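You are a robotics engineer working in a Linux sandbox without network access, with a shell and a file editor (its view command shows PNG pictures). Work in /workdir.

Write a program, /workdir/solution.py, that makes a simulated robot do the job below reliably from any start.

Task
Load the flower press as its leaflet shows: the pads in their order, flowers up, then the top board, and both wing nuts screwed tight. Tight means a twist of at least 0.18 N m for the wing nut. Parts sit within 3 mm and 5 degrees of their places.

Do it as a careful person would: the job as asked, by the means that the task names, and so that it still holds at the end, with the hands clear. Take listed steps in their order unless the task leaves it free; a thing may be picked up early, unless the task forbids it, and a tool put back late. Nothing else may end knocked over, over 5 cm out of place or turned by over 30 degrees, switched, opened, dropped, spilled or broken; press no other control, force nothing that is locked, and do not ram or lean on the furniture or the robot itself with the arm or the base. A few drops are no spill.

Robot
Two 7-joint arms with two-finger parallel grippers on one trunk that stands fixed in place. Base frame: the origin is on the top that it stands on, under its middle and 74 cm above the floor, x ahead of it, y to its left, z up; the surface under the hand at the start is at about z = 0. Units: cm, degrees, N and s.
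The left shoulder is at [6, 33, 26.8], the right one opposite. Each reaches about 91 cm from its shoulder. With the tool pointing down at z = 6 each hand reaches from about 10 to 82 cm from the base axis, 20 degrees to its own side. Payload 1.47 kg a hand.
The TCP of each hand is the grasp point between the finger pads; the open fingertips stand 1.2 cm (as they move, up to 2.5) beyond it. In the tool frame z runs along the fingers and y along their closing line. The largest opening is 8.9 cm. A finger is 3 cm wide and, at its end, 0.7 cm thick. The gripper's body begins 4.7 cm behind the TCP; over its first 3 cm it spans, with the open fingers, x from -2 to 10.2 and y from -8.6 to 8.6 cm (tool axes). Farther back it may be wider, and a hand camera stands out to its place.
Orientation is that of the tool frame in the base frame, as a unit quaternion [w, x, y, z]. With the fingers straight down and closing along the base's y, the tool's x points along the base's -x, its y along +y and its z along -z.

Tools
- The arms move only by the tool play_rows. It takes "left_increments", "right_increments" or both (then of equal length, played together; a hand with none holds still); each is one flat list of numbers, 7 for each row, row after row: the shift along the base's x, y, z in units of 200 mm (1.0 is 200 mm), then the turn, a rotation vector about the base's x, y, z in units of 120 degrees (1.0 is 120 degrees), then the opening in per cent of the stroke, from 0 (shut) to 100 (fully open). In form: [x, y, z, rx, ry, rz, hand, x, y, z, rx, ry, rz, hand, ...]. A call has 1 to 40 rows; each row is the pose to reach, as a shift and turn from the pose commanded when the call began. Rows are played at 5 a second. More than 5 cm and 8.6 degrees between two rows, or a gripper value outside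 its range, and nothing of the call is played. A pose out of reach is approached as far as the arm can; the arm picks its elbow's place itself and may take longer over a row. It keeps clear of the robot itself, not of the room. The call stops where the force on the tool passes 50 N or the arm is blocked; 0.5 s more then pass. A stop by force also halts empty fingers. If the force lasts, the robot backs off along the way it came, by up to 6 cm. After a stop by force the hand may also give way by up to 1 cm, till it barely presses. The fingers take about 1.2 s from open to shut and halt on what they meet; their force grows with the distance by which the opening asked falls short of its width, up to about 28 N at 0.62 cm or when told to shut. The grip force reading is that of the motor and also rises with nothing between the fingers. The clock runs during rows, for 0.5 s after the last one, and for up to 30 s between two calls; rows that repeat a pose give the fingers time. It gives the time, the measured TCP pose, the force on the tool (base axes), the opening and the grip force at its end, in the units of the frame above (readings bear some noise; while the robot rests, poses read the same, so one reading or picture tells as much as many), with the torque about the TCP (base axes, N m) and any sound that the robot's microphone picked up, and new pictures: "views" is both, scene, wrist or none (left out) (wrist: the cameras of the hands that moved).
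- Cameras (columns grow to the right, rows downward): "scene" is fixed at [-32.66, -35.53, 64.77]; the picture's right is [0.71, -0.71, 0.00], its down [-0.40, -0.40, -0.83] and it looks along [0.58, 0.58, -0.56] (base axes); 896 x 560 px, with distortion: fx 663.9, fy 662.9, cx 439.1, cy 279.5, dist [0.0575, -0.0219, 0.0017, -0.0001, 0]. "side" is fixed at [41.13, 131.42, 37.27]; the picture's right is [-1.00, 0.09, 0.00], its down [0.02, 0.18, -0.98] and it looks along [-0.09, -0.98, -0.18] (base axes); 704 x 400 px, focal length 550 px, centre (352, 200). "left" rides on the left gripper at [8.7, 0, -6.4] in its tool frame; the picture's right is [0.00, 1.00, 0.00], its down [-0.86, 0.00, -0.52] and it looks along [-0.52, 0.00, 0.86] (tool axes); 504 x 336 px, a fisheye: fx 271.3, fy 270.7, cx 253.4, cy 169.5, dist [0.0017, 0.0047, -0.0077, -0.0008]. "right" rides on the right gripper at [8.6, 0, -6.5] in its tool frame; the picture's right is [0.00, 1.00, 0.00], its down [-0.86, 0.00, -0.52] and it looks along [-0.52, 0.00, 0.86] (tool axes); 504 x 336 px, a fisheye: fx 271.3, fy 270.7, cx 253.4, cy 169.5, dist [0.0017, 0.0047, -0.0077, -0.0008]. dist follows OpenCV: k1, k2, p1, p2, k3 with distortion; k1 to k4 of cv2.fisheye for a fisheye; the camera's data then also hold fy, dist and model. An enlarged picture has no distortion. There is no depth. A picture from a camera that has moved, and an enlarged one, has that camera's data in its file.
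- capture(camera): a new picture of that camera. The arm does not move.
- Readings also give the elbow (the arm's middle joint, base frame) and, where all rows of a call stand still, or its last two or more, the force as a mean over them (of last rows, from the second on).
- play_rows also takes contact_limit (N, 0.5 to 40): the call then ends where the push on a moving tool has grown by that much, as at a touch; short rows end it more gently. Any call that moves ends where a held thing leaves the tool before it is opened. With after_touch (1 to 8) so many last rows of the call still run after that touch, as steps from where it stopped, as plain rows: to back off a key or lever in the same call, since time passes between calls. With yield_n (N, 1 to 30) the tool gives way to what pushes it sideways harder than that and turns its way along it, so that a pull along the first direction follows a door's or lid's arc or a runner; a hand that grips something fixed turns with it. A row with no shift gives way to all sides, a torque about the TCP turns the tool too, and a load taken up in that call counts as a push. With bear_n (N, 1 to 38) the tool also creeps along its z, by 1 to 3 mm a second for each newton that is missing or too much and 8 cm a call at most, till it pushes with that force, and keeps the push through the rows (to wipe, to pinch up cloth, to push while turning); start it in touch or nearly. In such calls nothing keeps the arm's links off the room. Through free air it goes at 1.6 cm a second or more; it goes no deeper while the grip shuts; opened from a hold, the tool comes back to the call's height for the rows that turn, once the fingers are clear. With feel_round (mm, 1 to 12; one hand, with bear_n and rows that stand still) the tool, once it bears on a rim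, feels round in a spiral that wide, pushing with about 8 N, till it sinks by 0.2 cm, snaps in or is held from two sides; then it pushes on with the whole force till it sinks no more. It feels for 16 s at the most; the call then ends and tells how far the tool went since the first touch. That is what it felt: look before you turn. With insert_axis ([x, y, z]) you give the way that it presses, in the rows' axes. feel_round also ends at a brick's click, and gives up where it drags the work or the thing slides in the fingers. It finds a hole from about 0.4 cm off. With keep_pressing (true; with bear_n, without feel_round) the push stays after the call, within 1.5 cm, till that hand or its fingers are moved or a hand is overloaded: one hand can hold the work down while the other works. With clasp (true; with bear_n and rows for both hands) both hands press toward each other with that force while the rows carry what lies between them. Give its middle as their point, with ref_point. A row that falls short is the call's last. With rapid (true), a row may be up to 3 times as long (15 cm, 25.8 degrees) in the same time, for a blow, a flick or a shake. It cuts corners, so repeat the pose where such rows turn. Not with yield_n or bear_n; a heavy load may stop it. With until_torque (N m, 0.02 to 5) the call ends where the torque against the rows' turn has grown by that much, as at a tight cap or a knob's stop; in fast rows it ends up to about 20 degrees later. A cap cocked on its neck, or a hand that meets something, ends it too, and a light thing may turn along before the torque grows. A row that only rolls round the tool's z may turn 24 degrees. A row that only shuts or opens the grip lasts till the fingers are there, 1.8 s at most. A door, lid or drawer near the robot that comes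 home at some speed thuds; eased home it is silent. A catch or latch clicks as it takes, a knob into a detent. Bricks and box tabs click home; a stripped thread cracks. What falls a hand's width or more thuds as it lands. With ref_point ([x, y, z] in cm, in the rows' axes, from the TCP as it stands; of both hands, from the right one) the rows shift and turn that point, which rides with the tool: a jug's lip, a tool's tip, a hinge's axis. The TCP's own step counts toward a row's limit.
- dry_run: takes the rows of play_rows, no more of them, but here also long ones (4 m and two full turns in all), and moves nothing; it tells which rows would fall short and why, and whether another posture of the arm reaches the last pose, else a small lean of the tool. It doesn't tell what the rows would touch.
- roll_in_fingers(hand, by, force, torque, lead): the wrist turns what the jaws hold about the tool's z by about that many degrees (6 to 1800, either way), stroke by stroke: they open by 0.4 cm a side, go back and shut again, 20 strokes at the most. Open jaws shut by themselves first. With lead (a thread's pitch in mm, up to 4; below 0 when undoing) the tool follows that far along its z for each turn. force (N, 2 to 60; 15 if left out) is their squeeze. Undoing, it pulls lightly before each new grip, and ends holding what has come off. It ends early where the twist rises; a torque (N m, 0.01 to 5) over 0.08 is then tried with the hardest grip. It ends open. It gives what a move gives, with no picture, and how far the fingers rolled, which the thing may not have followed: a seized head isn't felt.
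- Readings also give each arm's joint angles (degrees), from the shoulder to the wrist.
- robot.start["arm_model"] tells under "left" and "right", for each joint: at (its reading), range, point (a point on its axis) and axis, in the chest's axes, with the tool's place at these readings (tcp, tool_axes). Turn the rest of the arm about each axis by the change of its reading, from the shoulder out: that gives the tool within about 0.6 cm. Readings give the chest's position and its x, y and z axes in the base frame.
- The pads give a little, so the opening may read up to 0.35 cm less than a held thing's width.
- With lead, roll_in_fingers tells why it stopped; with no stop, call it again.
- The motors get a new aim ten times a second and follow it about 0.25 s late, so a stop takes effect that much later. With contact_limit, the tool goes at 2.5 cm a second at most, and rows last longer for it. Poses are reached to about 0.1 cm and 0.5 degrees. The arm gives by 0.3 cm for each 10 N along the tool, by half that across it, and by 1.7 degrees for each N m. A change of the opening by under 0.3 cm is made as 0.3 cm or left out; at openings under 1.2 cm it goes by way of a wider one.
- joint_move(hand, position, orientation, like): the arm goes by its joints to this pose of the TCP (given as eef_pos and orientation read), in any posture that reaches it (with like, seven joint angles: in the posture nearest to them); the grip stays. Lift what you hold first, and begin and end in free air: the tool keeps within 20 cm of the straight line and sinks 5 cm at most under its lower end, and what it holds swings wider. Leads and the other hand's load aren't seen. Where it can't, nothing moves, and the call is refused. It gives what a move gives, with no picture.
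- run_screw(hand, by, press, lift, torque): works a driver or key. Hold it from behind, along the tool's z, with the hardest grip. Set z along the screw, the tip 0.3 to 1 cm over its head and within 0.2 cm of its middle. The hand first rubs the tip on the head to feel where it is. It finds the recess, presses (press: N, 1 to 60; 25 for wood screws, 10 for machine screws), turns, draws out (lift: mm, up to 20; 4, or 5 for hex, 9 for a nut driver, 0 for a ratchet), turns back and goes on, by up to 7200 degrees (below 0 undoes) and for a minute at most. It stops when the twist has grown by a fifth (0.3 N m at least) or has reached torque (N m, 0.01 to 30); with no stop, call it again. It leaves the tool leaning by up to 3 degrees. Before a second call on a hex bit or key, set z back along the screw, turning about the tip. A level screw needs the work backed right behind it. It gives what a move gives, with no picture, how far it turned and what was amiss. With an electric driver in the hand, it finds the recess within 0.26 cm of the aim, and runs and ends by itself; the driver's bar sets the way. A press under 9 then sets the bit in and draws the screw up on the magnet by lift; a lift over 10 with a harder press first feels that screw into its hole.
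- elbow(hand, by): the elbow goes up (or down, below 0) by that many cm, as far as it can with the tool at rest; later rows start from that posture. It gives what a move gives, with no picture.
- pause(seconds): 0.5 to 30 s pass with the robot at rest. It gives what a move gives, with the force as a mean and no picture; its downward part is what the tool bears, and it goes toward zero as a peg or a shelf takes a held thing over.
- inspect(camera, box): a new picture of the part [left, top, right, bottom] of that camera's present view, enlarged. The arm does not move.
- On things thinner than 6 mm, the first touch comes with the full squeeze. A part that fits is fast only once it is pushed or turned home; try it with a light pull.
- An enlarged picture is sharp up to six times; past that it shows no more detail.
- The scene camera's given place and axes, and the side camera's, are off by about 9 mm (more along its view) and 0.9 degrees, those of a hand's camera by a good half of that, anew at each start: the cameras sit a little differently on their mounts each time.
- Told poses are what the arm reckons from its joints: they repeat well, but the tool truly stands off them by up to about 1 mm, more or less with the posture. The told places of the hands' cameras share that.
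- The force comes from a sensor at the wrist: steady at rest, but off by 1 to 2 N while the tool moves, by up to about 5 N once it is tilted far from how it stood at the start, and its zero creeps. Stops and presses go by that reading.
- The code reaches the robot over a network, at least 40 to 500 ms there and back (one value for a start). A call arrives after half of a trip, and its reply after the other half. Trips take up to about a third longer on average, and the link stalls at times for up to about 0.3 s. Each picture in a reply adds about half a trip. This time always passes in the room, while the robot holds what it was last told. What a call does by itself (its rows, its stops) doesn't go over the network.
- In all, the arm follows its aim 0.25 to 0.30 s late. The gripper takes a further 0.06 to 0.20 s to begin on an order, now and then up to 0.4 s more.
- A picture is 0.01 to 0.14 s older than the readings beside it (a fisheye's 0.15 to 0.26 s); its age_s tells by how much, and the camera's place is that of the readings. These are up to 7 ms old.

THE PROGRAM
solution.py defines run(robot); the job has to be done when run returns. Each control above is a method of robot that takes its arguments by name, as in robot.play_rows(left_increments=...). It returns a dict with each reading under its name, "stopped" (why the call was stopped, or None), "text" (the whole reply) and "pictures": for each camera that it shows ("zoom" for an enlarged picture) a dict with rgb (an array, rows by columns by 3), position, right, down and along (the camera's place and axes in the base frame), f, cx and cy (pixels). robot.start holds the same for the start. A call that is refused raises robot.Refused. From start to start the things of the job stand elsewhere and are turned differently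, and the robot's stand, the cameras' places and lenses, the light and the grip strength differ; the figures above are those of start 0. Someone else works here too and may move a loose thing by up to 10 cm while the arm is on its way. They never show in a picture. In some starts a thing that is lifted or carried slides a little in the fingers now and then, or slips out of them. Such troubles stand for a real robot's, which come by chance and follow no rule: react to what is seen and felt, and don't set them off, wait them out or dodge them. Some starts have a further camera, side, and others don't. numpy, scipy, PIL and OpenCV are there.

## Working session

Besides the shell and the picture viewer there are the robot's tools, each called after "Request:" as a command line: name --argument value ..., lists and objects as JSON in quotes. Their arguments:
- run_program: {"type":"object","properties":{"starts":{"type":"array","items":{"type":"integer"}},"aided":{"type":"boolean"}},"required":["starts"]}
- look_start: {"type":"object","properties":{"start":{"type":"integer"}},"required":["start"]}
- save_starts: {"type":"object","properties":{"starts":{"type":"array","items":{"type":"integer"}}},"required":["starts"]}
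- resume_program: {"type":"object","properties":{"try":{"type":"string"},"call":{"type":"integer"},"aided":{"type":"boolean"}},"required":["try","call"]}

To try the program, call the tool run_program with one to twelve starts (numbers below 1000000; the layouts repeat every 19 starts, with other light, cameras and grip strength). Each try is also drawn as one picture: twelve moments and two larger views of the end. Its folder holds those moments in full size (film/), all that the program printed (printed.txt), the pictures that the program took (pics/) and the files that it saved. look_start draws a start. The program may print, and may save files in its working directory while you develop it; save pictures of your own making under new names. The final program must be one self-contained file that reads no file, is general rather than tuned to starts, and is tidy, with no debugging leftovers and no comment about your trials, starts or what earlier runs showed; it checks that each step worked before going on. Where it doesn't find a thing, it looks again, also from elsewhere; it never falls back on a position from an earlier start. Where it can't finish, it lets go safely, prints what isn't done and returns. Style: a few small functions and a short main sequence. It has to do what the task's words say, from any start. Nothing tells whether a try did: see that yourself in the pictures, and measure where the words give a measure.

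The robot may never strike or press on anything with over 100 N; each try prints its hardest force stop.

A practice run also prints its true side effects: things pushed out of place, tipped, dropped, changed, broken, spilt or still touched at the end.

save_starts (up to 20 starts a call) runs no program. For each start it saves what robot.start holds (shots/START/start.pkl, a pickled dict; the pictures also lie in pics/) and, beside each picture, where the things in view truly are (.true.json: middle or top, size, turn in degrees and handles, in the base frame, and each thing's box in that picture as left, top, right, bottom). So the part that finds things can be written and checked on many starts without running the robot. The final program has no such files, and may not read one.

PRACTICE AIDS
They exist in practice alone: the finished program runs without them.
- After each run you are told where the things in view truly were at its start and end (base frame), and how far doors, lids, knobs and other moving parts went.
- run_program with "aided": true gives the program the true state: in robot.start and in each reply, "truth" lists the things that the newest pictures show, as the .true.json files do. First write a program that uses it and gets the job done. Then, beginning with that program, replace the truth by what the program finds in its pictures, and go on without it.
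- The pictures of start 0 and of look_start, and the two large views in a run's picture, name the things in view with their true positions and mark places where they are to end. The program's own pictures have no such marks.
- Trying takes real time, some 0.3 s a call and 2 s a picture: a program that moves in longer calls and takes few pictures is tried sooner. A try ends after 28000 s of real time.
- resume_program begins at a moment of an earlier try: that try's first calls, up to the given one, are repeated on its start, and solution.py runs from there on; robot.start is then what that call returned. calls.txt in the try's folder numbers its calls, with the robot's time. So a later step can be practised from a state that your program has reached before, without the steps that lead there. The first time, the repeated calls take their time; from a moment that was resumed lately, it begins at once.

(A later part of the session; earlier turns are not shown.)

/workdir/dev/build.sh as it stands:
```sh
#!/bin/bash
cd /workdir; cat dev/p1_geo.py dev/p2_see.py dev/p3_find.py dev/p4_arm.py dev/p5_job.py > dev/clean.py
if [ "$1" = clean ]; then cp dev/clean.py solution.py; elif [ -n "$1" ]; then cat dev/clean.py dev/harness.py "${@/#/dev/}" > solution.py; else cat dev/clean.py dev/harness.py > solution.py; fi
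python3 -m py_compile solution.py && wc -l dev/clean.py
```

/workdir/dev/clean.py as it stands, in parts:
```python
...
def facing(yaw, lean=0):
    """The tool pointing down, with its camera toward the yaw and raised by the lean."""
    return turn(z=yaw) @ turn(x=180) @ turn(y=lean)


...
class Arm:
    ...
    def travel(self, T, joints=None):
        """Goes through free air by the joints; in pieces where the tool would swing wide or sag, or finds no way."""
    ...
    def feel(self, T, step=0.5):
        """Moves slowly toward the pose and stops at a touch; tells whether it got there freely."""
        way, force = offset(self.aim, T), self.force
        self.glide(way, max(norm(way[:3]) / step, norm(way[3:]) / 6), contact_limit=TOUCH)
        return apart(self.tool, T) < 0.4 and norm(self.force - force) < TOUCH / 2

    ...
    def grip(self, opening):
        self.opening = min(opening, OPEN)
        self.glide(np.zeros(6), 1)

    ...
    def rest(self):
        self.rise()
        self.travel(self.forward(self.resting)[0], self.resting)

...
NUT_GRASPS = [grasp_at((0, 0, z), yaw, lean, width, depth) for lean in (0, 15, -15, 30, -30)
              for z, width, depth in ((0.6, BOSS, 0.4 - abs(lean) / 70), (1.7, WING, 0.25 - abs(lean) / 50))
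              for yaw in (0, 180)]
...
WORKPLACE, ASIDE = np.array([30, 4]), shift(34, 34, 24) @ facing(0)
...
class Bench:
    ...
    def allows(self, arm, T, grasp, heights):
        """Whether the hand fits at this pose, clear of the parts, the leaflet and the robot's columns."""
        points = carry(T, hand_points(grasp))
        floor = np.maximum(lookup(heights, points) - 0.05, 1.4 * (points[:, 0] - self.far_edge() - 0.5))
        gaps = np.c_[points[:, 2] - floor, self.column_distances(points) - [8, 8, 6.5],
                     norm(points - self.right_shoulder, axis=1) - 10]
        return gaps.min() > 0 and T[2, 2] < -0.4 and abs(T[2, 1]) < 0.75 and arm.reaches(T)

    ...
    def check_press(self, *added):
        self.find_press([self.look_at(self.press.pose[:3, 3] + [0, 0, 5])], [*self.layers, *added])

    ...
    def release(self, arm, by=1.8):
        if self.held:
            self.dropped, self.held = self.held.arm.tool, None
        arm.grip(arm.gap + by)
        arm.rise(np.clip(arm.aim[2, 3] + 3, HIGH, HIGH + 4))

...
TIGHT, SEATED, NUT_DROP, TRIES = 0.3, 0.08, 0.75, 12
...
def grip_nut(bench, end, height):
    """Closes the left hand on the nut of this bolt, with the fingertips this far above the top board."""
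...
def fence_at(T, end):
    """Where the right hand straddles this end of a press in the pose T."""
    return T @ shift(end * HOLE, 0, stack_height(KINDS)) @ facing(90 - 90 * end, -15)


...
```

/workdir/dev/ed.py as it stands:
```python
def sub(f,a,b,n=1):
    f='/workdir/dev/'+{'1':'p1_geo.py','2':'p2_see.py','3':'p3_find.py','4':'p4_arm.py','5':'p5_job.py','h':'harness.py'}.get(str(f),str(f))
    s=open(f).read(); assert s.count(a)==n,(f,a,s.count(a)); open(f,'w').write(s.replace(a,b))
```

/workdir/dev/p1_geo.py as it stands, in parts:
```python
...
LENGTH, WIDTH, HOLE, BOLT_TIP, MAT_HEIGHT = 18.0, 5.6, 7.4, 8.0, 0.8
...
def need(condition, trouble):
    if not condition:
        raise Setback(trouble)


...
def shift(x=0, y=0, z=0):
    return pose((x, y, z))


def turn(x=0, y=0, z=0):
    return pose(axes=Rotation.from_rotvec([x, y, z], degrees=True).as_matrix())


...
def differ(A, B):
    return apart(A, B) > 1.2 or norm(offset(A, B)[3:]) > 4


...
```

```bash
cd /workdir; cut -c1-330 runs/051_start104/trace.txt | sed -n 20,60p
```

```text
   . 545.0 l travel<travel<look_at<find_nuts [ 25.72 -22.54  20.04] yaw 245 lean 0 F [ 0.1 -1.   0.3] Mz 0.00 gap 4.80 J [ 70  24   1  89   0  66 -44]  
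   . 546.2 pic 5 look<look_at<find_nuts<survey
546.2 find_nut [0.3s] [ 26.53 -20.72   8.  ] -> wing n [ 26.94 -20.93   8.13] y89 t1 err [0.34 0.07 0.43] y0.2 t0
   . 548.6 l travel<look_at<find_nuts<survey [ 39.85 -18.29  20.04] yaw 245 lean 0 F [ 0.1 -0.9  0.2] Mz -0.01 gap 4.80 J [ 58  30  -2  81   1  69 -59]  
   . 549.7 pic 6 look<look_at<find_nuts<survey
549.7 find_nut [0.3s] [ 40.73 -16.52   8.  ] -> wing n [ 41.2  -16.6    7.78] y89 t1 err [0.4  0.3  0.08] y-0.0 t0
549.7 survey [10.5s] mount [0. 0. 0. 0. 0. 0.] layers 6
      press [ 33.63 -18.62   4.  ] y16 t0 F err [-0.07  0.28 -0.  ] y0.5 t0
      wing n [ 26.94 -20.93   8.13] y89 t1 err [0.34 0.07 0.43] y0.2 t0
      wing n [ 41.2  -16.6    7.78] y89 t1 err [0.4  0.3  0.08] y-0.0 t0
   . 552.2 l travel<travel<tighten [36.86  7.87 22.05] yaw -57 lean 0 F [ 0.4 -1.4  0.3] Mz 0.01 gap 4.80 J [ 39 -13   0 132   0  61 -18]  
   . 553.9 l travel<travel<tighten [33.91 34.05 23.97] yaw -0 lean 0 F [ 0.3 -0.4  0. ] Mz -0.01 gap 4.80 J [ -2 -40   0 149   0  70  -2]  
   . 554.9 r grip<tighten [ 51.52 -33.    49.79] yaw 0 lean 10 F [ 0.2 -0.5 -0.1] Mz -0.01 gap 7.99 J [ 8 -5 -7 80 -1 95  1]  
   . 556.6 r travel<travel<tighten [ 46.12 -24.73  32.05] yaw 9 lean 2 F [-0.1  0.   0. ] Mz -0.02 gap 7.99 J [ 12 -12  -1 114   1  80   2]  
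   . 557.9 r travel<travel<tighten [ 40.73 -16.47  14.42] yaw 17 lean 15 F [-0.7 -0.2 -0.4] Mz -0.01 gap 7.99 J [ 18   2   6 128   2  66   7]  
   . 561.8 r feel<tighten [ 40.71 -16.54   6.42] yaw 17 lean 15 F [-0.7 -0.7 -0.5] Mz -0.03 gap 7.99 J [ 24  10   1 132   2  52   6]  
   . 563.1 r grip<tighten [ 40.69 -16.56   6.41] yaw 17 lean 15 F [-0.5 -0.7 -0.4] Mz -0.01 gap 6.12 J [ 24  10   1 132   2  52   6]  
   . 563.9 l grip<grip_nut<tighten [33.97 33.98 23.96] yaw -0 lean 0 F [-0.3 -1.2  0.4] Mz 0.00 gap 4.80 J [ -2 -39   0 149   0  70  -2]  
   . 566.8 l travel<travel<grip_nut<tighten [30.2   6.61 20.45] yaw 45 lean 0 F [ 0.2 -1.1  0.1] Mz 0.00 gap 4.80 J [ 45 -20   2 141   1  59  92]  
   ! refused left travel<travel<grip_nut<tighten [ 26.53 -20.72  17.  ] joint_move was refused: it found no way there; nothing moved
   . 568.5 l travel<travel<travel<grip_nut [28.26 -7.13 18.76] yaw 67 lean 0 F [-0.2 -1.   0.4] Mz -0.01 gap 4.80 J [ 56   0   5 123   0  56 128]  
   ! refused left travel<travel<travel<grip_nut [ 26.53 -20.72  17.  ] joint_move was refused: it found no way there; nothing moved
   . 569.8 l travel<travel<travel<travel [ 27.42 -13.96  17.88] yaw 79 lean 1 F [ 0.1 -0.6  0.3] Mz -0.01 gap 4.80 J [ 64  12   1 111   0  58 144]  
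   ! refused left travel<travel<travel<travel [ 26.53 -20.72  17.  ] joint_move was refused: it found no way there; nothing moved
Setback: the left arm finds no way
   . 571.4 l grip<release<let_go [ 27.41 -13.96  17.88] yaw 79 lean 1 F [ 0.2 -0.7  0.3] Mz 0.00 gap 7.80 J [ 64  12   1 111   0  58 144]  
   . 572.2 l move<rise<release<let_go [ 27.38 -13.96  17.99] yaw 79 lean 1 F [-0.1 -0.8  0.5] Mz 0.00 gap 7.80 J [ 64  11   1 111   0  58 144]  
   . 573.7 r grip<release<let_go [ 40.7  -16.54   6.41] yaw 17 lean 15 F [-0.4 -0.7 -0.6] Mz -0.04 gap 8.88 J [ 24  10   1 132   2  52   6]  
   . 575.2 r move<rise<release<let_go [ 40.7  -16.51  14.02] yaw 17 lean 15 F [-0.8 -0.6 -0.5] Mz -0.03 gap 8.88 J [ 24   2   1 128   2  65   7]  
   . 577.1 r travel<travel<rest<survey [ 46.11 -24.68  31.91] yaw 8 lean 3 F [-0.1 -0.3 -0.2] Mz -0.02 gap 8.88 J [ 11 -11   0 114   1  80   3]  
   . 578.6 r travel<travel<rest<survey [ 51.57 -32.97  49.81] yaw -0 lean 10 F [ 0.3 -0.6 -0.2] Mz 0.00 gap 8.88 J [ 6 -5 -5 80 -1 95  0]  
   . 580.1 l travel<travel<travel<survey [26.62 -0.18 19.93] yaw 63 lean 7 F [ 0.  -1.   0.5] Mz 0.00 gap 7.80 J [ 60 -18  -1 142  -2  50 122]  
   . 581.8 l travel<travel<travel<survey [25.73 13.54 22.03] yaw 46 lean 13 F [ 0.2 -0.6  0.4] Mz 0.00 gap 7.80 J [ 44 -53   2 163   0  57  91]  
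   . 583.6 l travel<travel<travel<survey [24.92 27.27 23.98] yaw 28 lean 19 F [ 0.2 -1.   0.7] Mz 0.05 gap 7.80 J [ 16 -86   0 171   1  76  46]  
   . 585.9 l travel<travel<travel<survey [24.06 40.95 25.98] yaw 10 lean 27 F [ 0.5 -1.1  0.5] Mz 0.08 gap 7.80 J [-36 -93  -1 171  11  78 -26]  
   . 587.1 pic 7 look<survey
   . 589.6 l travel<travel<survey [24.25 28.95 25.98] yaw 22 lean 13 F [ 0.1 -0.8  0.6] Mz 0.02 gap 7.80 J [ 24 -73   1 162  -9  84  46]  
   . 591.7 l travel<travel<survey [24.42 17.02 26.03] yaw 30 lean 30 F [ 0.3 -0.9  0.4] Mz 0.07 gap 7.80 J [ 65 -50   3 155 -28  80 103]  
   . 592.8 pic 8 look<survey
   . 595.0 l travel<survey [ 24.76 -10.83  25.95] yaw 11 lean 24 F [ 0.2 -0.8  0.6] Mz 0.04 gap 7.80 J [ 73  -1   4 116 -26  67 100]  
   . 596.1 pic 9 look<survey
```

```bash
cd /workdir; ls -d runs/*start78; for d in runs/047_start78; do grep -n -B14 -A6 "^Setback" $d/trace.txt | cut -c1-260; done; grep -l "finds no way\|blocked" runs/04[0-7]*/trace.txt
```

```text
runs/047_start78
430-   . 774.2 l grip<stroke<tighten [37.68  3.44  9.99] yaw -90 lean 0 F [0.8 1.  0.9] Mz 0.00 gap 4.80 J [ 25   5  18 135  -2  41 -45]  
431-   . 776.5 l stroke<tighten [37.66  3.42 10.04] yaw 90 lean 0 F [0.9 1.  1.4] Mz 0.01 gap 4.80 J [ 32   4  11 135  -1  40 134]  
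432-   . 778.1 l grip<stroke<tighten [37.65  3.47 10.01] yaw 90 lean 0 F [1.1 1.3 1.1] Mz 0.00 gap 1.80 J [ 32   4  11 135  -1  40 134]  
433-   . 790.5 l stroke<tighten [37.66  3.45  9.96] yaw -68 lean 0 F [0.9 1.7 0.9] Mz -0.05 gap 1.80 J [ 24   5  18 135  -2  41 -23] row 36 (left hand): the torque grew by the amount asked; the com 
434-   . 792.9 l stroke<tighten [37.64  3.37  9.95] yaw -89 lean 0 F [0.7 0.5 1. ] Mz 0.29 gap 1.80 J [ 23   5  20 135  -2  41 -45]  
435-   . 794.4 l grip<stroke<tighten [37.66  3.49  9.94] yaw 270 lean 0 F [0.8 1.1 0.7] Mz 0.00 gap 4.75 J [ 23   5  20 135  -2  41 -45]  
436-   . 796.6 l stroke<tighten [37.62  3.47  9.99] yaw 90 lean 0 F [0.5 1.  0.6] Mz 0.01 gap 4.75 J [ 31   4  12 135  -2  40 135]  
437-   . 798.3 l grip<stroke<tighten [37.62  3.47  9.99] yaw 90 lean 0 F [0.4 0.7 0.6] Mz 0.08 gap 1.80 J [ 31   4  12 135  -2  40 135]  
438-   . 799.2 l stroke<tighten [37.62  3.49  9.99] yaw 89 lean 0 F [0.9 1.5 1. ] Mz -0.05 gap 1.75 J [ 31   4  12 135  -2  40 134] row 2 (left hand): the torque grew by the amount asked; the comm 
439-   . 800.5 l stroke<tighten [37.62  3.46 10.02] yaw 81 lean 0 F [0.8 2.  0.7] Mz 0.02 gap 1.75 J [ 31   4  12 135  -2  40 126] row 3 (left hand): the torque grew by the amount asked; the comm 
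440-   . 801.7 l grip<release<tighten [37.6   3.44 10.  ] yaw 81 lean 0 F [1.  0.7 0.7] Mz 0.01 gap 4.75 J [ 31   4  12 135  -2  40 126]  
441-   . 802.8 l move<rise<release<tighten [37.59  3.36 14.02] yaw 81 lean 0 F [0.9 0.8 0.8] Mz -0.01 gap 4.75 J [ 31   0  12 133   0  47 125]  
442-   . 804.0 r grip<release<tighten [22.78  3.78  7.2 ] yaw 179 lean 15 F [ 0.1  0.7 -0.2] Mz -0.04 gap 7.92 J [ 68   2   1 145 -29  31 -84]  
443-   . 805.2 r move<rise<release<tighten [22.77  3.78 14.02] yaw 179 lean 15 F [-0.1  0.7 -0.3] Mz -0.04 gap 7.92 J [ 69  -8   2 143 -21  42 -92]  
444:Setback: the right arm finds no way
445-   . 806.8 l grip<release<let_go [37.6   3.34 13.99] yaw 81 lean 0 F [0.8 0.8 1. ] Mz -0.01 gap 7.75 J [ 31   0  12 133   0  47 125]  
446-   . 807.9 l move<rise<release<let_go [37.6   3.41 17.  ] yaw 81 lean 0 F [1.  1.  0.6] Mz 0.01 gap 7.75 J [ 31  -3  12 131   0  52 124]  
447-   . 808.9 r grip<release<let_go [22.76  3.78 14.02] yaw 179 lean 15 F [-0.2  1.  -0.1] Mz -0.04 gap 8.88 J [ 69  -8   2 143 -21  42 -92]  
448-   . 809.9 r move<rise<release<let_go [22.78  3.82 17.02] yaw 179 lean 15 F [ 0.1  1.  -0.2] Mz -0.04 gap 8.88 J [ 69 -11   3 140 -19  48 -94]  
449-   . 813.0 r travel<rest<survey [ 51.53 -33.02  49.85] yaw -0 lean 10 F [-0.1  0.9  0.1] Mz -0.03 gap 8.88 J [ 2 -5 -2 80  0 95  0]  
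450-   . 815.1 l travel<travel<survey [31.95 22.06 21.56] yaw 40 lean 8 F [0.9 0.6 0.8] Mz -0.02 gap 7.75 J [ 24 -46  -1 159  -1  59  64]  
--
469-857.8 find_nut [0.4s] [37.63  3.3   8.8 ] -> wing n [37.53  3.29  8.69] y104 t1 err [-0.07 -0.11  0.39] y0.2 t0
470-857.8 survey [13.2s] mount [-0.21  0.03  0.32 -0.05  0.21  0.2 ] layers 6
471-      press [30.24  3.62  4.8 ] y-2 t0 F err [ 0.04 -0.08  0.  ] y-0.4 t0
472-      wing n [22.74  3.91  8.64] y111 t0 err [-0.06 -0.09  0.34] y0.5 t0
473-      wing n [37.53  3.29  8.69] y104 t1 err [-0.07 -0.11  0.39] y0.2 t0
474-   . 860.6 l grip<grip_nut<tighten [35.84  2.6  20.77] yaw 202 lean 0 F [0.8 0.8 1.1] Mz 0.01 gap 4.85 J [  45   -7    0  128    0   59 -113]  
475-   . 866.2 l travel<grip_nut<tighten [37.6   3.28 17.84] yaw 90 lean 0 F [0.6 0.8 1. ] Mz 0.01 gap 4.85 J [ 30  -4  13 130   1  54 132]  
476-   . 867.3 pic 55 look<grip_nut<tighten<tighten
477-867.3 find_nut [0.4s] [37.63  3.3   8.8 ] -> wing n [37.73  3.3   8.44] y104 t2 err [ 0.13 -0.1   0.14] y-0.1 t0
478-   . 872.0 l travel<grip_nut<tighten [37.75  3.27 13.98] yaw -76 lean 0 F [0.6 1.1 0.8] Mz 0.01 gap 4.85 J [ 31   0  12 132   0  48 -33]  
479-   . 874.2 l feel<grip_nut<tighten [37.69  3.27 10.01] yaw -76 lean 0 F [0.7 0.9 0.9] Mz 0.01 gap 4.85 J [ 31   5  12 134  -1  41 -32]  
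480-   . 875.6 l grip<close_on<grip_nut<tighten [37.7   3.24  9.98] yaw -76 lean 0 F [-1.8  0.6  1.2] Mz -0.01 gap 1.80 J [ 31   5  12 134  -1  41 -32]  
481-   . 876.9 r grip<tighten<tighten [ 51.52 -33.01  49.83] yaw 0 lean 10 F [-0.1  0.9  0. ] Mz -0.03 gap 8.00 J [ 3 -5 -2 80  0 95  0]  
482-   . 879.5 r travel<tighten<tighten [ 38.04 -10.7   27.41] yaw 139 lean 10 F [ 0.   0.3 -0.1] Mz -0.02 gap 8.00 J [ 47 -20  -6 131 -13  66 -93] ft hand): the arm was blocked (arm near the other arm); the comm 
483:Setback: the right arm fell short: stopped (left hand): the arm was blocked (arm near the other arm); the commanded pose is now the measured one
484-   . 880.9 l grip<release<let_go [37.72  3.25  9.98] yaw -76 lean 0 F [0.8 0.8 1. ] Mz 0.01 gap 4.80 J [ 31   5  12 134  -1  41 -32]  
485-   . 882.0 l move<rise<release<let_go [37.68  3.25 13.94] yaw -76 lean 0 F [0.8 1.  1. ] Mz 0.00 gap 4.80 J [ 31   0  12 132   0  48 -33]  
486-   . 883.0 r grip<release<let_go [ 38.21 -10.74  27.6 ] yaw 139 lean 10 F [-0.4  0.9 -0.1] Mz -0.02 gap 8.88 J [ 47 -20  -6 131 -13  66 -93]  
487-   . 885.7 r travel<rest<survey [ 51.53 -33.05  49.91] yaw -0 lean 10 F [-0.4  0.9 -0.3] Mz -0.03 gap 8.88 J [ 4 -5 -4 80  0 95  0]  
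488-   . 887.5 l travel<travel<survey [32.79 23.07 20.01] yaw -45 lean 8 F [0.8 1.2 0.9] Mz -0.03 gap 4.80 J [ 17 -43   0 159   6  57 -30]  
489-   . 889.5 l travel<travel<survey [27.96 42.85 26.03] yaw -20 lean 24 F [1.1 0.5 0.8] Mz -0.05 gap 4.80 J [-44 -65   0 162  23  73 -69]  
runs/047_start78/trace.txt
```

```bash
cd /workdir/dev; grep -n -A3 "^def differ\|^def apart" p1_geo.py; python3 - <<'E'
from ed import sub
sub(5, '''    return abs(T[1, 0]) < 0.35 and all(bench.allows(*hand, NUT_GRASPS[0], bench.ground) for hand in hands)


def tighten(bench, end):
    """Turns this nut tight while the right hand keeps the press from turning along."""
    left, right, press = bench.left, bench.right, bench.press
''', '''    untried = all(differ(T, failed) for failed in bench.missed)
    return untried and abs(T[1, 0]) < 0.35 and all(bench.allows(*hand, NUT_GRASPS[0], bench.ground) for hand in hands)


def straddle(bench, end):
    """Sets the right hand astride this end of the press, which then cannot turn."""
    arm, fence = bench.right, fence_at(bench.press.pose, end)
    arm.grip(8)
    arm.travel(shift(z=8) @ fence)
    need(arm.feel(fence), "the right hand met something over the press")
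    arm.grip(WIDTH + 0.5)


def tighten(bench, end):
    """Turns this nut tight. One arm reaches over the other, so the nearer hand comes first and leaves last."""
    left, right, press = bench.left, bench.right, bench.press
''')
sub(5, '''    fence = fence_at(press.pose, -end)
    left.travel(ASIDE)
    right.grip(8)
    right.travel(shift(z=8) @ fence)
    need(right.feel(fence), "the right hand met something over the press")
    right.grip(WIDTH + 0.5)
    resists = partial(stroke, left, grip_nut(bench, end, 0.3), TIGHT, 4.5, 0.06)
    tight = any(resists() and resists() for _ in range(20))
    bench.release(left, by=3)
    left.travel(ASIDE)
    bench.release(right)
    right.rest()
    bench.check_press()
''', '''    bench.missed.append(press.pose)
    if end > 0:
        left.travel(ASIDE)
        straddle(bench, -end)
    resists = partial(stroke, left, grip_nut(bench, end, 0.3), TIGHT, 4.5, 0.06)
    if end < 0:
        straddle(bench, -end)
    tight = any(resists() and resists() for _ in range(20))
    if end > 0:
        bench.release(left, by=3)
        left.travel(ASIDE)
    bench.release(right)
    right.rest()
    if end < 0:
        bench.release(left, by=3)
    bench.missed.pop()
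    bench.check_press()
''')
E
cat > preset.txt <<'E'
dict(start=104,layers=6,press=(33.8,-19.0,0,16),mount=[0,0,0,0,0,0],skip=8,steps=2)
E
./build.sh preset.py
```

```text
76:def apart(A, B):
77-    return norm(A[:3, 3] - B[:3, 3])
78-
79-
--
85:def differ(A, B):
86-    return apart(A, B) > 1.2 or norm(offset(A, B)[3:]) > 4
87-
88-
1306 dev/clean.py
```

Request:
resume_program --try "048_start104" --call 296 --aided true

```text
start 104: the program ran to its end; ended at 865 s after 154 calls; force stops 0; side effects: none; picture: runs/052_start104/film.png
truly, at the start (base frame, cm): press base middle [21.3, 24.3, 4.8], turned -88.0 degrees; buttercup pad middle [37.0, 14.3, 1.3], turned 2.0 degrees; cornflower pad middle [36.2, 41.3, 1.3], turned 2.0 degrees; dog rose pad middle [36.7, 23.3, 1.3], turned 2.0 degrees; plain pad middle [36.5, 32.3, 1.3], turned 2.0 degrees; top board middle [37.2, -2.0, 1.2], turned 59.0 degrees; wing nut middle [21.3, 7.7, 1.9], turned 29.0 degrees; wing nut middle [21.2, -5.3, 1.1], turned -107.0 degrees; leaflet middle [60.4, 22.9, 13.3], turned -90.0 degrees; craft board middle [31.8, 23.6, 0.4], turned -88.0 degrees; welcome sign middle [66.7, -16.4, 2.5], turned -90.0 degrees
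truly, at the end (base frame, cm): press base middle [31.9, 6.1, 4.8], turned 176.0 degrees; buttercup pad middle [32.0, 6.1, 2.8], turned -3.0 degrees; cornflower pad middle [31.9, 6.1, 3.7], turned -3.0 degrees; dog rose pad middle [31.9, 6.1, 4.6], turned -3.0 degrees; plain pad middle [31.9, 6.1, 5.5], turned -3.0 degrees; top board middle [32.0, 6.1, 6.6], turned -3.0 degrees; wing nut middle [24.5, 6.6, 8.3], turned -79.0 degrees; wing nut middle [39.3, 5.7, 8.3], turned 81.0 degrees; craft board middle [31.8, 23.6, 0.4], turned -88.0 degrees; leaflet middle [60.4, 22.9, 13.3], turned -90.0 degrees; welcome sign middle [66.7, -16.4, 2.5], turned -90.0 degrees
864:The press is loaded and tight. | 864:clock 864.7 cpu 42
```

```bash
cd /workdir; grep -v "stroke\|travel<travel" runs/052_start104/trace.txt | cut -c1-250 | sed -n 14,140p
```

```text
   . 556.8 pic 6 look<look_at<find_nuts<survey
556.8 find_nut [0.4s] [ 40.72 -16.54   8.  ] -> wing n [ 41.19 -16.68   7.93] y89 t1 err [0.39 0.22 0.23] y-0.2 t0
556.8 survey [19.0s] mount [0. 0. 0. 0. 0. 0.] layers 6
      press [ 33.62 -18.64   4.  ] y16 t0 F err [-0.08  0.26 -0.  ] y0.5 t0
      wing n [ 26.95 -20.88   8.05] y89 t1 err [0.35 0.12 0.35] y0.0 t0
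      wing n [ 41.19 -16.68   7.93] y89 t1 err [0.39 0.22 0.23] y-0.2 t0
   . 558.4 l grip<grip_nut<tighten [ 39.88 -18.37  20.  ] yaw 245 lean 0 F [ 0.3 -1.   0.2] Mz 0.00 gap 4.80 J [ 58  30  -2  81   1  69 -59]  
   . 563.5 l travel<grip_nut<tighten [ 26.52 -20.78  16.96] yaw 90 lean 0 F [ 0.3 -0.7 -0.1] Mz 0.01 gap 4.80 J [ 70  23  -1  96   1  61 159]  
   . 564.6 pic 7 look<grip_nut<tighten
564.6 find_nut [0.4s] [ 26.53 -20.73   8.  ] -> wing n [ 26.39 -21.2    8.02] y89 t1 err [-0.21 -0.2   0.32] y-0.4 t0
   . 566.2 l travel<grip_nut<tighten [ 26.39 -21.18  13.28] yaw 89 lean 0 F [ 0.1 -0.6  0.4] Mz 0.00 gap 4.80 J [ 70  26  -1  98   0  56 158]  
   . 568.5 l feel<grip_nut<tighten [ 26.4  -21.21   9.19] yaw 89 lean 0 F [ 0.2 -0.7  0.1] Mz -0.01 gap 4.80 J [ 70  30  -1 100   1  51 158]  
   . 570.1 l grip<close_on<grip_nut<tighten [ 26.44 -21.2    9.24] yaw 89 lean 0 F [2.  0.9 1.3] Mz 0.01 gap 1.81 J [ 70  30  -1 100   0  51 158]  
   . 571.4 r grip<straddle<tighten [ 51.53 -33.02  49.78] yaw 0 lean 10 F [ 0.3 -0.6  0. ] Mz 0.00 gap 7.99 J [ 8 -5 -7 80 -1 95  0]  
   . 578.0 r feel<straddle<tighten [ 40.7  -16.57   6.36] yaw 16 lean 15 F [-0.4 -0.3 -0.6] Mz -0.02 gap 7.99 J [ 23  10   1 132   2  52   6]  
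   . 579.2 r grip<straddle<tighten [ 40.71 -16.57   6.37] yaw 16 lean 15 F [-0.5 -0.5 -0.6] Mz -0.03 gap 6.08 J [ 23  10   1 132   2  52   6]  
   . 654.2 r grip<release<tighten [ 40.67 -16.64   6.37] yaw 16 lean 15 F [-0.6 -0.3 -0.5] Mz -0.02 gap 7.92 J [ 23  10   1 132   2  52   6]  
   . 655.6 r move<rise<release<tighten [ 40.69 -16.68  14.03] yaw 16 lean 15 F [-0.3 -0.2 -0.3] Mz -0.02 gap 7.92 J [ 23   2   1 128   2  65   6]  
   . 660.5 l grip<release<tighten [ 26.32 -21.05   9.2 ] yaw 94 lean 0 F [ 0.2 -0.5  0.5] Mz 0.00 gap 4.89 J [ 71  29  -2 100   2  50 162]  
   . 661.6 l move<rise<release<tighten [ 26.36 -21.05  13.96] yaw 94 lean 0 F [ 0.4 -0.9  0. ] Mz 0.00 gap 4.89 J [ 72  26  -2  98   1  57 162]  
   . 662.7 l travel<look_at<check_press<tighten [ 33.48 -16.65  17.01] yaw 94 lean 0 F [ 0.1 -0.8  1.3] Mz 0.01 gap 4.89 J [ 61  22   0  98   0  60 155]  
   . 663.8 pic 8 look<look_at<check_press<tighten
663.8 appraise_press [0.8s] 6 0.54 press [ 33.23 -19.3    4.  ] y16 t0 F err [-0.27 -0.2   0.  ] y0.9 t0
663.8 tighten [1.9s] ==> True {'end': -1}
663.8 plan [0.0s] press left grasp [ 0.    0.    5.33 -0.    0.    0.  ] w5.8 goal [32.   6.   0.8] y0 t0
   . 668.9 l grip<approach<pick<relocate [ 33.5  -16.64  17.  ] yaw 94 lean 0 F [ 0.2 -0.8  0.4] Mz 0.00 gap 7.97 J [ 61  22   0  98   0  60 155]  
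   . 671.3 l travel<approach<pick<relocate [ 33.2  -19.28  13.97] yaw 16 lean 0 F [ 0.  -0.7  0.5] Mz 0.00 gap 7.97 J [62 28  1 94 -1 58 79]  
   . 672.4 pic 9 look<look_again<approach<pick
672.4 look_again [0.6s] press [ 33.12 -18.84   4.  ] y15 t0 F err [-0.38  0.26  0.  ] y0.5 t0
   . 676.3 l feel<approach<pick<relocate [ 33.11 -18.82   8.32] yaw 16 lean 0 F [ 0.6 -1.1  0.8] Mz 0.00 gap 7.97 J [62 31  1 99 -1 50 79]  
   . 678.1 l feel<pick<relocate<tighten [ 33.14 -18.87   5.33] yaw 16 lean 0 F [ 0.3 -0.8  0.7] Mz 0.00 gap 7.97 J [62 34  1 99 -1 46 79]  
   . 679.6 l grip<close_on<pick<relocate [ 33.14 -18.98   5.44] yaw 16 lean 0 F [ 0.9 -3.6  2.5] Mz -0.01 gap 5.60 J [62 34  1 99 -1 46 79]  
   . 681.4 l move<rise<pick<relocate [ 33.12 -18.86  15.82] yaw 16 lean 0 F [ 0.3 -0.7 -2.9] Mz 0.00 gap 5.60 J [61 26  2 94 -1 60 79]  
   . 683.2 l travel<put<relocate<tighten [31.92  6.03 15.75] yaw 0 lean 0 F [ 0.4 -1.  -3.6] Mz 0.01 gap 5.60 J [ 45 -13   1 143   0  50  46]  
   . 688.2 l feel<put<relocate<tighten [31.93  6.05  6.25] yaw 0 lean 0 F [ 0.  -0.5 -1.4] Mz -0.02 gap 5.60 J [ 44   0   2 149   0  31  46] row 21 (left hand): the force on the tool changed by as much as  
   . 689.4 l grip<release<put<relocate [32.    5.98  6.24] yaw 0 lean 0 F [ 0.4 -0.9  0.6] Mz 0.00 gap 7.36 J [ 44   0   2 148   0  31  46]  
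   . 690.9 l move<rise<release<put [31.97  6.01 14.08] yaw 0 lean 0 F [ 0.4 -1.4  0.9] Mz 0.00 gap 7.36 J [ 44 -11   2 144   1  46  46]  
690.9 tighten [3.3s] ==> False {'end': 1}
   . 696.0 pic 10 look<survey
   . 701.2 pic 11 look<survey
   . 706.3 pic 12 look<survey
   . 711.7 l travel<survey [28.06  1.94 25.98] yaw 251 lean 19 F [ 0.5 -0.7  0.5] Mz -0.04 gap 7.36 J [ 46 -25   0 139  20  59 -73]  
   . 712.9 pic 13 look<survey
   . 715.6 l travel<survey [25.2  21.8  25.97] yaw 175 lean 14 F [ 0.4 -0.9  0.6] Mz -0.03 gap 7.36 J [  26  -40   -1  144    4   89 -160]  
   . 716.8 pic 14 look<survey
716.8 appraise_press [3.8s] 6 0.54 press [31.94  6.39  4.8 ] y0 t0 F err [-0.26  0.39  0.  ] y0.3 t0
   . 732.5 l travel<look_at<find_nuts<survey [22.51  6.46 20.79] yaw 175 lean 0 F [ 0.8 -0.4  0.3] Mz 0.02 gap 7.36 J [  58  -30    0  148    0   62 -126]  
   . 733.7 pic 15 look<look_at<find_nuts<survey
733.7 find_nut [0.4s] [24.54  6.35  8.8 ] -> wing n [24.76  5.86  8.92] y103 t0 err [-0.04 -0.24  0.62] y0.2 t0
   . 736.3 l travel<look_at<find_nuts<survey [37.24  6.57 20.79] yaw 175 lean 0 F [ 1.3 -0.6  0.7] Mz 0.00 gap 7.36 J [  40  -10    0  131    0   59 -144]  
   . 737.5 pic 16 look<look_at<find_nuts<survey
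737.5 find_nut [0.4s] [39.34  6.43  8.8 ] -> wing n [39.68  5.78  8.99] y72 t0 err [ 0.08 -0.22  0.49] y0.1 t0
737.5 survey [15.1s] mount [0. 0. 0. 0. 0. 0.] layers 6
      press [31.94  6.39  4.8 ] y0 t0 F err [-0.26  0.39  0.  ] y0.3 t0
      wing n [24.76  5.86  8.92] y103 t0 err [-0.04 -0.24  0.62] y0.2 t0
      wing n [39.68  5.78  8.99] y72 t0 err [ 0.08 -0.22  0.49] y0.1 t0
   . 742.5 l travel<tighten [34.08 33.99 24.02] yaw -0 lean 0 F [ 1.  -0.6  0.8] Mz 0.01 gap 7.36 J [ -2 -39   0 148   0  71  -2]  
   . 744.1 r grip<straddle<tighten [ 51.49 -32.98  49.88] yaw 0 lean 10 F [ 0.1 -1.1  0.1] Mz 0.01 gap 7.92 J [ 6 -5 -5 80  0 95  0]  
   . 746.8 r travel<straddle<tighten [24.43  6.36 15.17] yaw 180 lean 15 F [ 0.4 -0.8  0. ] Mz 0.02 gap 7.92 J [ 65  -4   5 137 -20  44 -96]  
   . 750.7 r feel<straddle<tighten [24.54  6.34  7.18] yaw 180 lean 15 F [ 0.6 -1.   0. ] Mz 0.02 gap 7.92 J [ 64   7   5 140 -29  31 -87]  
   . 752.0 r grip<straddle<tighten [24.54  6.32  7.17] yaw 180 lean 15 F [ 0.5 -1.1  0.1] Mz 0.03 gap 6.12 J [ 64   7   5 140 -29  31 -87]  
   . 753.4 l grip<grip_nut<tighten [34.07 33.99 24.01] yaw -0 lean 0 F [ 0.8 -0.7  0.7] Mz 0.00 gap 4.76 J [ -2 -39   0 148   0  71  -2]  
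   . 756.8 l travel<grip_nut<tighten [39.34  6.36 17.8 ] yaw 90 lean 0 F [ 0.6 -0.5  0.6] Mz 0.00 gap 4.76 J [ 35  -5   4 131   0  54 128]  
   . 758.0 pic 17 look<grip_nut<tighten
758.0 find_nut [0.3s] [39.34  6.43  8.8 ] -> wing n [39.32  5.84  8.8 ] y71 t2 err [-0.28 -0.16  0.3 ] y-0.7 t0
   . 759.7 l travel<grip_nut<tighten [39.34  5.76 14.01] yaw 71 lean 0 F [ 0.7 -0.7  0.7] Mz 0.00 gap 4.76 J [ 35   0   4 133   0  48 110]  
   . 762.0 l feel<grip_nut<tighten [39.33  5.76 10.02] yaw 71 lean 0 F [ 0.9 -0.9  0.7] Mz 0.01 gap 4.76 J [ 35   4   4 135   0  41 111]  
   . 763.5 l grip<close_on<grip_nut<tighten [39.39  5.76 10.05] yaw 71 lean 0 F [ 3.7 -1.1  1.2] Mz 0.00 gap 1.81 J [ 35   4   4 135   0  41 111]  
   . 845.5 l grip<release<tighten [39.32  5.71  9.97] yaw 59 lean 1 F [ 0.9 -0.5  1. ] Mz 0.00 gap 4.76 J [ 26   4  13 136  -2  40 100]  
   . 846.5 l move<rise<release<tighten [39.32  5.71 13.97] yaw 59 lean 1 F [ 0.7 -0.2  1. ] Mz 0.00 gap 4.76 J [ 26  -1  13 134   0  47  98]  
   . 851.5 r grip<release<tighten [24.54  6.38  7.14] yaw 180 lean 15 F [ 0.  -0.7 -0.1] Mz 0.02 gap 7.92 J [ 64   7   5 140 -29  31 -87]  
   . 852.8 r move<rise<release<tighten [24.5   6.42 14.  ] yaw 180 lean 15 F [ 0.3 -0.7 -0.1] Mz 0.01 gap 7.92 J [ 63  -2   7 137 -21  42 -95]  
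   . 855.6 r travel<rest<tighten [ 51.52 -33.03  49.86] yaw 0 lean 10 F [ 0.2 -0.4  0.1] Mz 0.00 gap 7.92 J [10 -5 -9 80 -1 95  1]  
   . 858.2 l travel<look_at<check_press<tighten [33.98  6.5  17.78] yaw 0 lean 0 F [ 0.7 -0.5  1.2] Mz 0.00 gap 4.76 J [ 42 -13   2 139   0  54  43]  
   . 859.4 pic 18 look<look_at<check_press<tighten
859.4 appraise_press [0.7s] 6 0.66 press [31.93  6.48  4.8 ] y-3 t0 F err [0.03 0.38 0.  ] y1.0 t0
859.4 tighten [1.7s] ==> True {'end': 1}
   . 862.5 l grip<release<let_go [33.89  6.42 17.78] yaw 0 lean 0 F [ 1.  -0.7  0.9] Mz 0.00 gap 7.76 J [ 42 -13   2 139   0  54  43]  
   . 863.4 l move<rise<release<let_go [33.94  6.36 18.  ] yaw 0 lean 0 F [ 1.2 -0.6  0.9] Mz 0.00 gap 7.76 J [ 42 -13   2 139   0  54  43]  
   . 864.7 r grip<release<let_go [ 51.52 -33.02  49.82] yaw 0 lean 10 F [ 0.1 -0.5  0.1] Mz 0.00 gap 8.88 J [10 -5 -9 80 -1 95  1]  
The press is loaded and tight.
clock 864.7 cpu 42
```

```bash
cd /workdir/dev; python3 - <<'E'
from ed import sub
sub(5, '''    if end > 0:
        left.travel(ASIDE)
        straddle(bench, -end)
    resists = partial(stroke, left, grip_nut(bench, end, 0.3), TIGHT, 4.5, 0.06)
    if end < 0:
        straddle(bench, -end)
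    tight = any(resists() and resists() for _ in range(20))
    if end > 0:
        bench.release(left, by=3)
        left.travel(ASIDE)
    bench.release(right)
    right.rest()
    if end < 0:
        bench.release(left, by=3)
    bench.missed.pop()
''', '''    if end > 0:
        left.rest()
        straddle(bench, -end)
    resists = partial(stroke, left, grip_nut(bench, end, 0.3), TIGHT, 4.5, 0.06)
    if end < 0:
        straddle(bench, -end)
    tight = any(resists() and resists() for _ in range(20))
    for arm in (left, right)[::end]:
        bench.release(arm, by=3)
        arm.rest()
    bench.missed.pop()
''')
sub(5, "WORKPLACE, ASIDE = np.array([30, 4]), shift(34, 34, 24) @ facing(0)", "WORKPLACE = np.array([30, 4])")
sub(5, "for slack, either in product((-8, 8), (-1, 1)))]", "for slack, either in product((-8, 0, 8), (-1, 1)))]")
E
grep -n ASIDE p*.py; awk 'length>122' p?_*.py; ./build.sh; mkdir -p bak53; cp p?_*.py bak53/
```

```text
1302 dev/clean.py
```

Request:
run_program --starts '[101,104,105,78,109,88]' --aided true

```text
start 101: the program ran to its end; ended at 909 s after 489 calls; force stops 0; side effects: none; picture: runs/053_start101/film.png
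truly, at the start (base frame, cm): press base middle [22.4, 22.7, 4.8], turned -90.0 degrees; buttercup pad middle [37.7, 12.1, 1.3], turned 0.0 degrees; cornflower pad middle [37.9, 39.1, 1.3], turned 0.0 degrees; dog rose pad middle [37.8, 21.1, 1.3], turned 0.0 degrees; plain pad middle [37.9, 30.1, 1.3], turned 0.0 degrees; top board middle [34.4, 2.1, 1.4], turned -173.0 degrees; wing nut middle [20.0, 2.6, 1.9], turned -154.0 degrees; wing nut middle [21.3, -3.6, 1.1], turned -15.0 degrees; craft board middle [32.9, 21.6, 0.4], turned -90.0 degrees; leaflet middle [60.4, 22.9, 13.3], turned -90.0 degrees; welcome sign middle [66.7, -16.4, 2.5], turned -90.0 degrees
truly, at the end (base frame, cm): press base middle [30.2, 4.1, 4.8], turned -1.0 degrees; buttercup pad middle [30.2, 4.1, 2.8], turned -1.0 degrees; cornflower pad middle [30.2, 4.1, 3.7], turned -1.0 degrees; dog rose pad middle [30.3, 4.1, 4.6], turned -1.0 degrees; plain pad middle [30.2, 4.1, 5.5], turned -1.0 degrees; top board middle [30.2, 4.1, 6.6], turned -1.0 degrees; wing nut middle [37.6, 3.9, 8.3], turned 158.0 degrees; wing nut middle [22.8, 4.3, 8.3], turned 119.0 degrees; craft board middle [32.9, 21.6, 0.4], turned -90.0 degrees; leaflet middle [60.4, 22.9, 13.3], turned -90.0 degrees; welcome sign middle [66.7, -16.4, 2.5], turned -90.0 degrees
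722:the left arm finds no way | 909:The press is loaded and tight. | 909:clock 909.5 cpu 82

start 104: the program ran to its end; ended at 859 s after 441 calls; force stops 0; side effects: none; picture: runs/053_start104/film.png
truly, at the start (base frame, cm): press base middle [21.3, 24.3, 4.8], turned -88.0 degrees; buttercup pad middle [37.0, 14.3, 1.3], turned 2.0 degrees; cornflower pad middle [36.2, 41.3, 1.3], turned 2.0 degrees; dog rose pad middle [36.7, 23.3, 1.3], turned 2.0 degrees; plain pad middle [36.5, 32.3, 1.3], turned 2.0 degrees; top board middle [37.2, -2.0, 1.2], turned 59.0 degrees; wing nut middle [21.3, 7.7, 1.9], turned 29.0 degrees; wing nut middle [21.2, -5.3, 1.1], turned -107.0 degrees; leaflet middle [60.4, 22.9, 13.3], turned -90.0 degrees; craft board middle [31.8, 23.6, 0.4], turned -88.0 degrees; welcome sign middle [66.7, -16.4, 2.5], turned -90.0 degrees
truly, at the end (base frame, cm): press base middle [34.1, 6.1, 4.8], turned 179.0 degrees; buttercup pad middle [34.1, 6.1, 2.8], turned -1.0 degrees; cornflower pad middle [34.1, 6.0, 3.7], turned -1.0 degrees; dog rose pad middle [34.1, 6.1, 4.6], turned -1.0 degrees; plain pad middle [34.1, 6.1, 5.5], turned -1.0 degrees; top board middle [34.0, 6.2, 6.6], turned -1.0 degrees; wing nut middle [41.5, 5.9, 8.3], turned -108.0 degrees; wing nut middle [26.7, 6.3, 8.3], turned 108.0 degrees; craft board middle [31.8, 23.6, 0.4], turned -88.0 degrees; leaflet middle [60.4, 22.9, 13.3], turned -90.0 degrees; welcome sign middle [66.7, -16.4, 2.5], turned -90.0 degrees
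858:The press is loaded and tight. | 858:clock 858.6 cpu 68

start 105: the program ran to its end; ended at 1030 s after 474 calls; force stops 0; side effects: none; picture: runs/053_start105/film.png
truly, at the start (base frame, cm): press base middle [22.9, 28.0, 4.8], turned -91.0 degrees; buttercup pad middle [38.0, 17.1, 1.3], turned -1.0 degrees; cornflower pad middle [38.7, 44.1, 1.3], turned -1.0 degrees; dog rose pad middle [38.2, 26.1, 1.3], turned -1.0 degrees; plain pad middle [38.4, 35.1, 1.3], turned -1.0 degrees; top board middle [35.9, 2.4, 1.3], turned 124.0 degrees; wing nut middle [24.2, 9.8, 1.9], turned -175.0 degrees; wing nut middle [23.0, -1.9, 1.1], turned 78.0 degrees; leaflet middle [60.4, 27.9, 13.3], turned -90.0 degrees; welcome sign middle [66.7, -11.4, 2.5], turned -90.0 degrees; craft board middle [33.3, 26.6, 0.4], turned -91.0 degrees
truly, at the end (base frame, cm): press base middle [34.0, -0.1, 4.0], turned 177.0 degrees; buttercup pad middle [34.0, -0.1, 2.0], turned -3.0 degrees; cornflower pad middle [34.0, 0.0, 2.9], turned -3.0 degrees; dog rose pad middle [34.0, -0.1, 3.8], turned -3.0 degrees; plain pad middle [34.1, -0.1, 4.7], turned -3.0 degrees; top board middle [34.0, -0.1, 5.8], turned -3.0 degrees; wing nut middle [41.4, -0.5, 7.5], turned 72.0 degrees; wing nut middle [26.6, 0.4, 7.5], turned -66.0 degrees; craft board middle [33.3, 26.7, 0.4], turned -91.0 degrees; leaflet middle [60.4, 27.9, 13.3], turned -90.0 degrees; welcome sign middle [66.7, -11.4, 2.5], turned -90.0 degrees
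162:the hand met something over the buttercup pad | 1029:The press is loaded and tight. | 1029:clock 1029.4 cpu 78

start 78: the program ran to its end; ended at 857 s after 444 calls; force stops 0; side effects: none; picture: runs/053_start78/film.png
truly, at the start (base frame, cm): press base middle [13.0, 17.4, 4.5], turned -35.0 degrees; buttercup pad middle [33.4, 7.9, 1.3], turned -2.0 degrees; cornflower pad middle [34.2, 34.9, 1.3], turned -2.0 degrees; dog rose pad middle [33.7, 16.9, 1.3], turned -2.0 degrees; plain pad middle [33.9, 25.9, 1.3], turned -2.0 degrees; top board middle [36.0, -13.1, 0.6], turned 16.0 degrees; wing nut middle [20.5, -12.5, 1.1], turned -35.0 degrees; wing nut middle [22.3, -0.6, 1.9], turned 74.0 degrees; leaflet middle [55.4, 17.9, 13.3], turned -90.0 degrees; craft board middle [28.7, 17.5, 0.4], turned -92.0 degrees; welcome sign middle [61.7, -21.4, 2.5], turned -90.0 degrees
truly, at the end (base frame, cm): press base middle [30.0, 3.6, 4.8], turned 176.0 degrees; buttercup pad middle [30.1, 3.5, 2.8], turned -4.0 degrees; cornflower pad middle [30.1, 3.5, 3.7], turned -4.0 degrees; dog rose pad middle [30.0, 3.5, 4.6], turned -4.0 degrees; plain pad middle [29.9, 3.5, 5.5], turned 176.0 degrees; top board middle [29.9, 3.5, 6.6], turned -4.0 degrees; wing nut middle [22.6, 4.1, 8.3], turned 110.0 degrees; wing nut middle [37.4, 3.1, 8.3], turned -98.0 degrees; craft board middle [28.7, 17.5, 0.4], turned -92.0 degrees; leaflet middle [55.4, 17.9, 13.3], turned -90.0 degrees; welcome sign middle [61.7, -21.4, 2.5], turned -90.0 degrees
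856:The press is loaded and tight. | 856:clock 856.7 cpu 61

start 109: the program ran to its end; ended at 1365 s after 722 calls; force stops 0; side effects: none; picture: runs/053_start109/film.png
truly, at the start (base frame, cm): press base middle [18.4, 29.4, 4.8], turned -89.0 degrees; buttercup pad middle [34.0, 19.2, 1.3], turned 1.0 degrees; cornflower pad middle [33.4, 46.2, 1.3], turned 1.0 degrees; dog rose pad middle [33.8, 28.2, 1.3], turned 1.0 degrees; plain pad middle [33.6, 37.2, 1.3], turned 1.0 degrees; top board middle [30.9, 3.3, 1.2], turned 37.0 degrees; wing nut middle [13.0, 6.4, 1.1], turned -44.0 degrees; wing nut middle [13.5, 12.4, 1.4], turned -179.0 degrees; leaflet middle [55.4, 27.9, 13.3], turned -90.0 degrees; welcome sign middle [61.7, -11.4, 2.5], turned -90.0 degrees; craft board middle [28.9, 28.5, 0.4], turned -89.0 degrees
truly, at the end (base frame, cm): press base middle [32.4, 10.8, 4.8], turned 176.0 degrees; buttercup pad middle [32.3, 10.7, 2.8], turned -3.0 degrees; cornflower pad middle [32.3, 10.7, 3.7], turned -3.0 degrees; dog rose pad middle [32.4, 10.7, 4.6], turned -4.0 degrees; plain pad middle [32.4, 10.7, 5.5], turned -4.0 degrees; top board middle [32.4, 10.7, 6.6], turned -4.0 degrees; wing nut middle [25.0, 11.2, 8.3], turned 73.0 degrees; wing nut middle [39.8, 10.3, 8.3], turned -134.0 degrees; craft board middle [28.9, 28.5, 0.4], turned -89.0 degrees; leaflet middle [55.4, 27.9, 13.3], turned -90.0 degrees; welcome sign middle [61.7, -11.4, 2.5], turned -90.0 degrees
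143:the hand met something over the buttercup pad | 1365:The press is loaded and tight. | 1365:clock 1365.1 cpu 175

start 88: the program ran to its end; ended at 1070 s after 498 calls; force stops 0; side effects: none; picture: runs/053_start88/film.png
truly, at the start (base frame, cm): press base middle [13.1, 18.4, 4.6], turned -11.0 degrees; buttercup pad middle [32.8, 9.0, 1.3], turned -1.0 degrees; cornflower pad middle [33.4, 36.0, 1.3], turned -1.0 degrees; dog rose pad middle [33.0, 18.0, 1.3], turned -1.0 degrees; plain pad middle [33.2, 27.0, 1.3], turned -1.0 degrees; top board middle [33.7, -3.1, 1.4], turned 7.0 degrees; wing nut middle [18.5, 10.0, 1.9], turned 36.0 degrees; wing nut middle [17.6, -9.0, 1.1], turned 57.0 degrees; leaflet middle [55.4, 17.9, 13.3], turned -90.0 degrees; craft board middle [28.1, 18.5, 0.4], turned -91.0 degrees; welcome sign middle [61.7, -21.4, 2.5], turned -90.0 degrees
truly, at the end (base frame, cm): press base middle [30.4, 3.1, 4.8], turned -3.0 degrees; buttercup pad middle [30.3, 3.2, 2.8], turned -2.0 degrees; cornflower pad middle [30.4, 3.1, 3.7], turned -2.0 degrees; dog rose pad middle [30.4, 3.1, 4.6], turned -2.0 degrees; plain pad middle [30.4, 3.1, 5.5], turned -2.0 degrees; top board middle [30.4, 3.1, 6.6], turned -2.0 degrees; wing nut middle [23.0, 3.5, 8.3], turned -62.0 degrees; wing nut middle [37.8, 2.8, 8.3], turned -15.0 degrees; craft board middle [28.1, 18.5, 0.4], turned -91.0 degrees; leaflet middle [55.4, 17.9, 13.3], turned -90.0 degrees; welcome sign middle [61.7, -21.4, 2.5], turned -90.0 degrees
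33:the press is not to be seen as it should be | 231:stopped in row 4 (left hand): the held thing left the tool;  | 1070:The press is loaded and tight. | 1070:clock 1070.3 cpu 76
```

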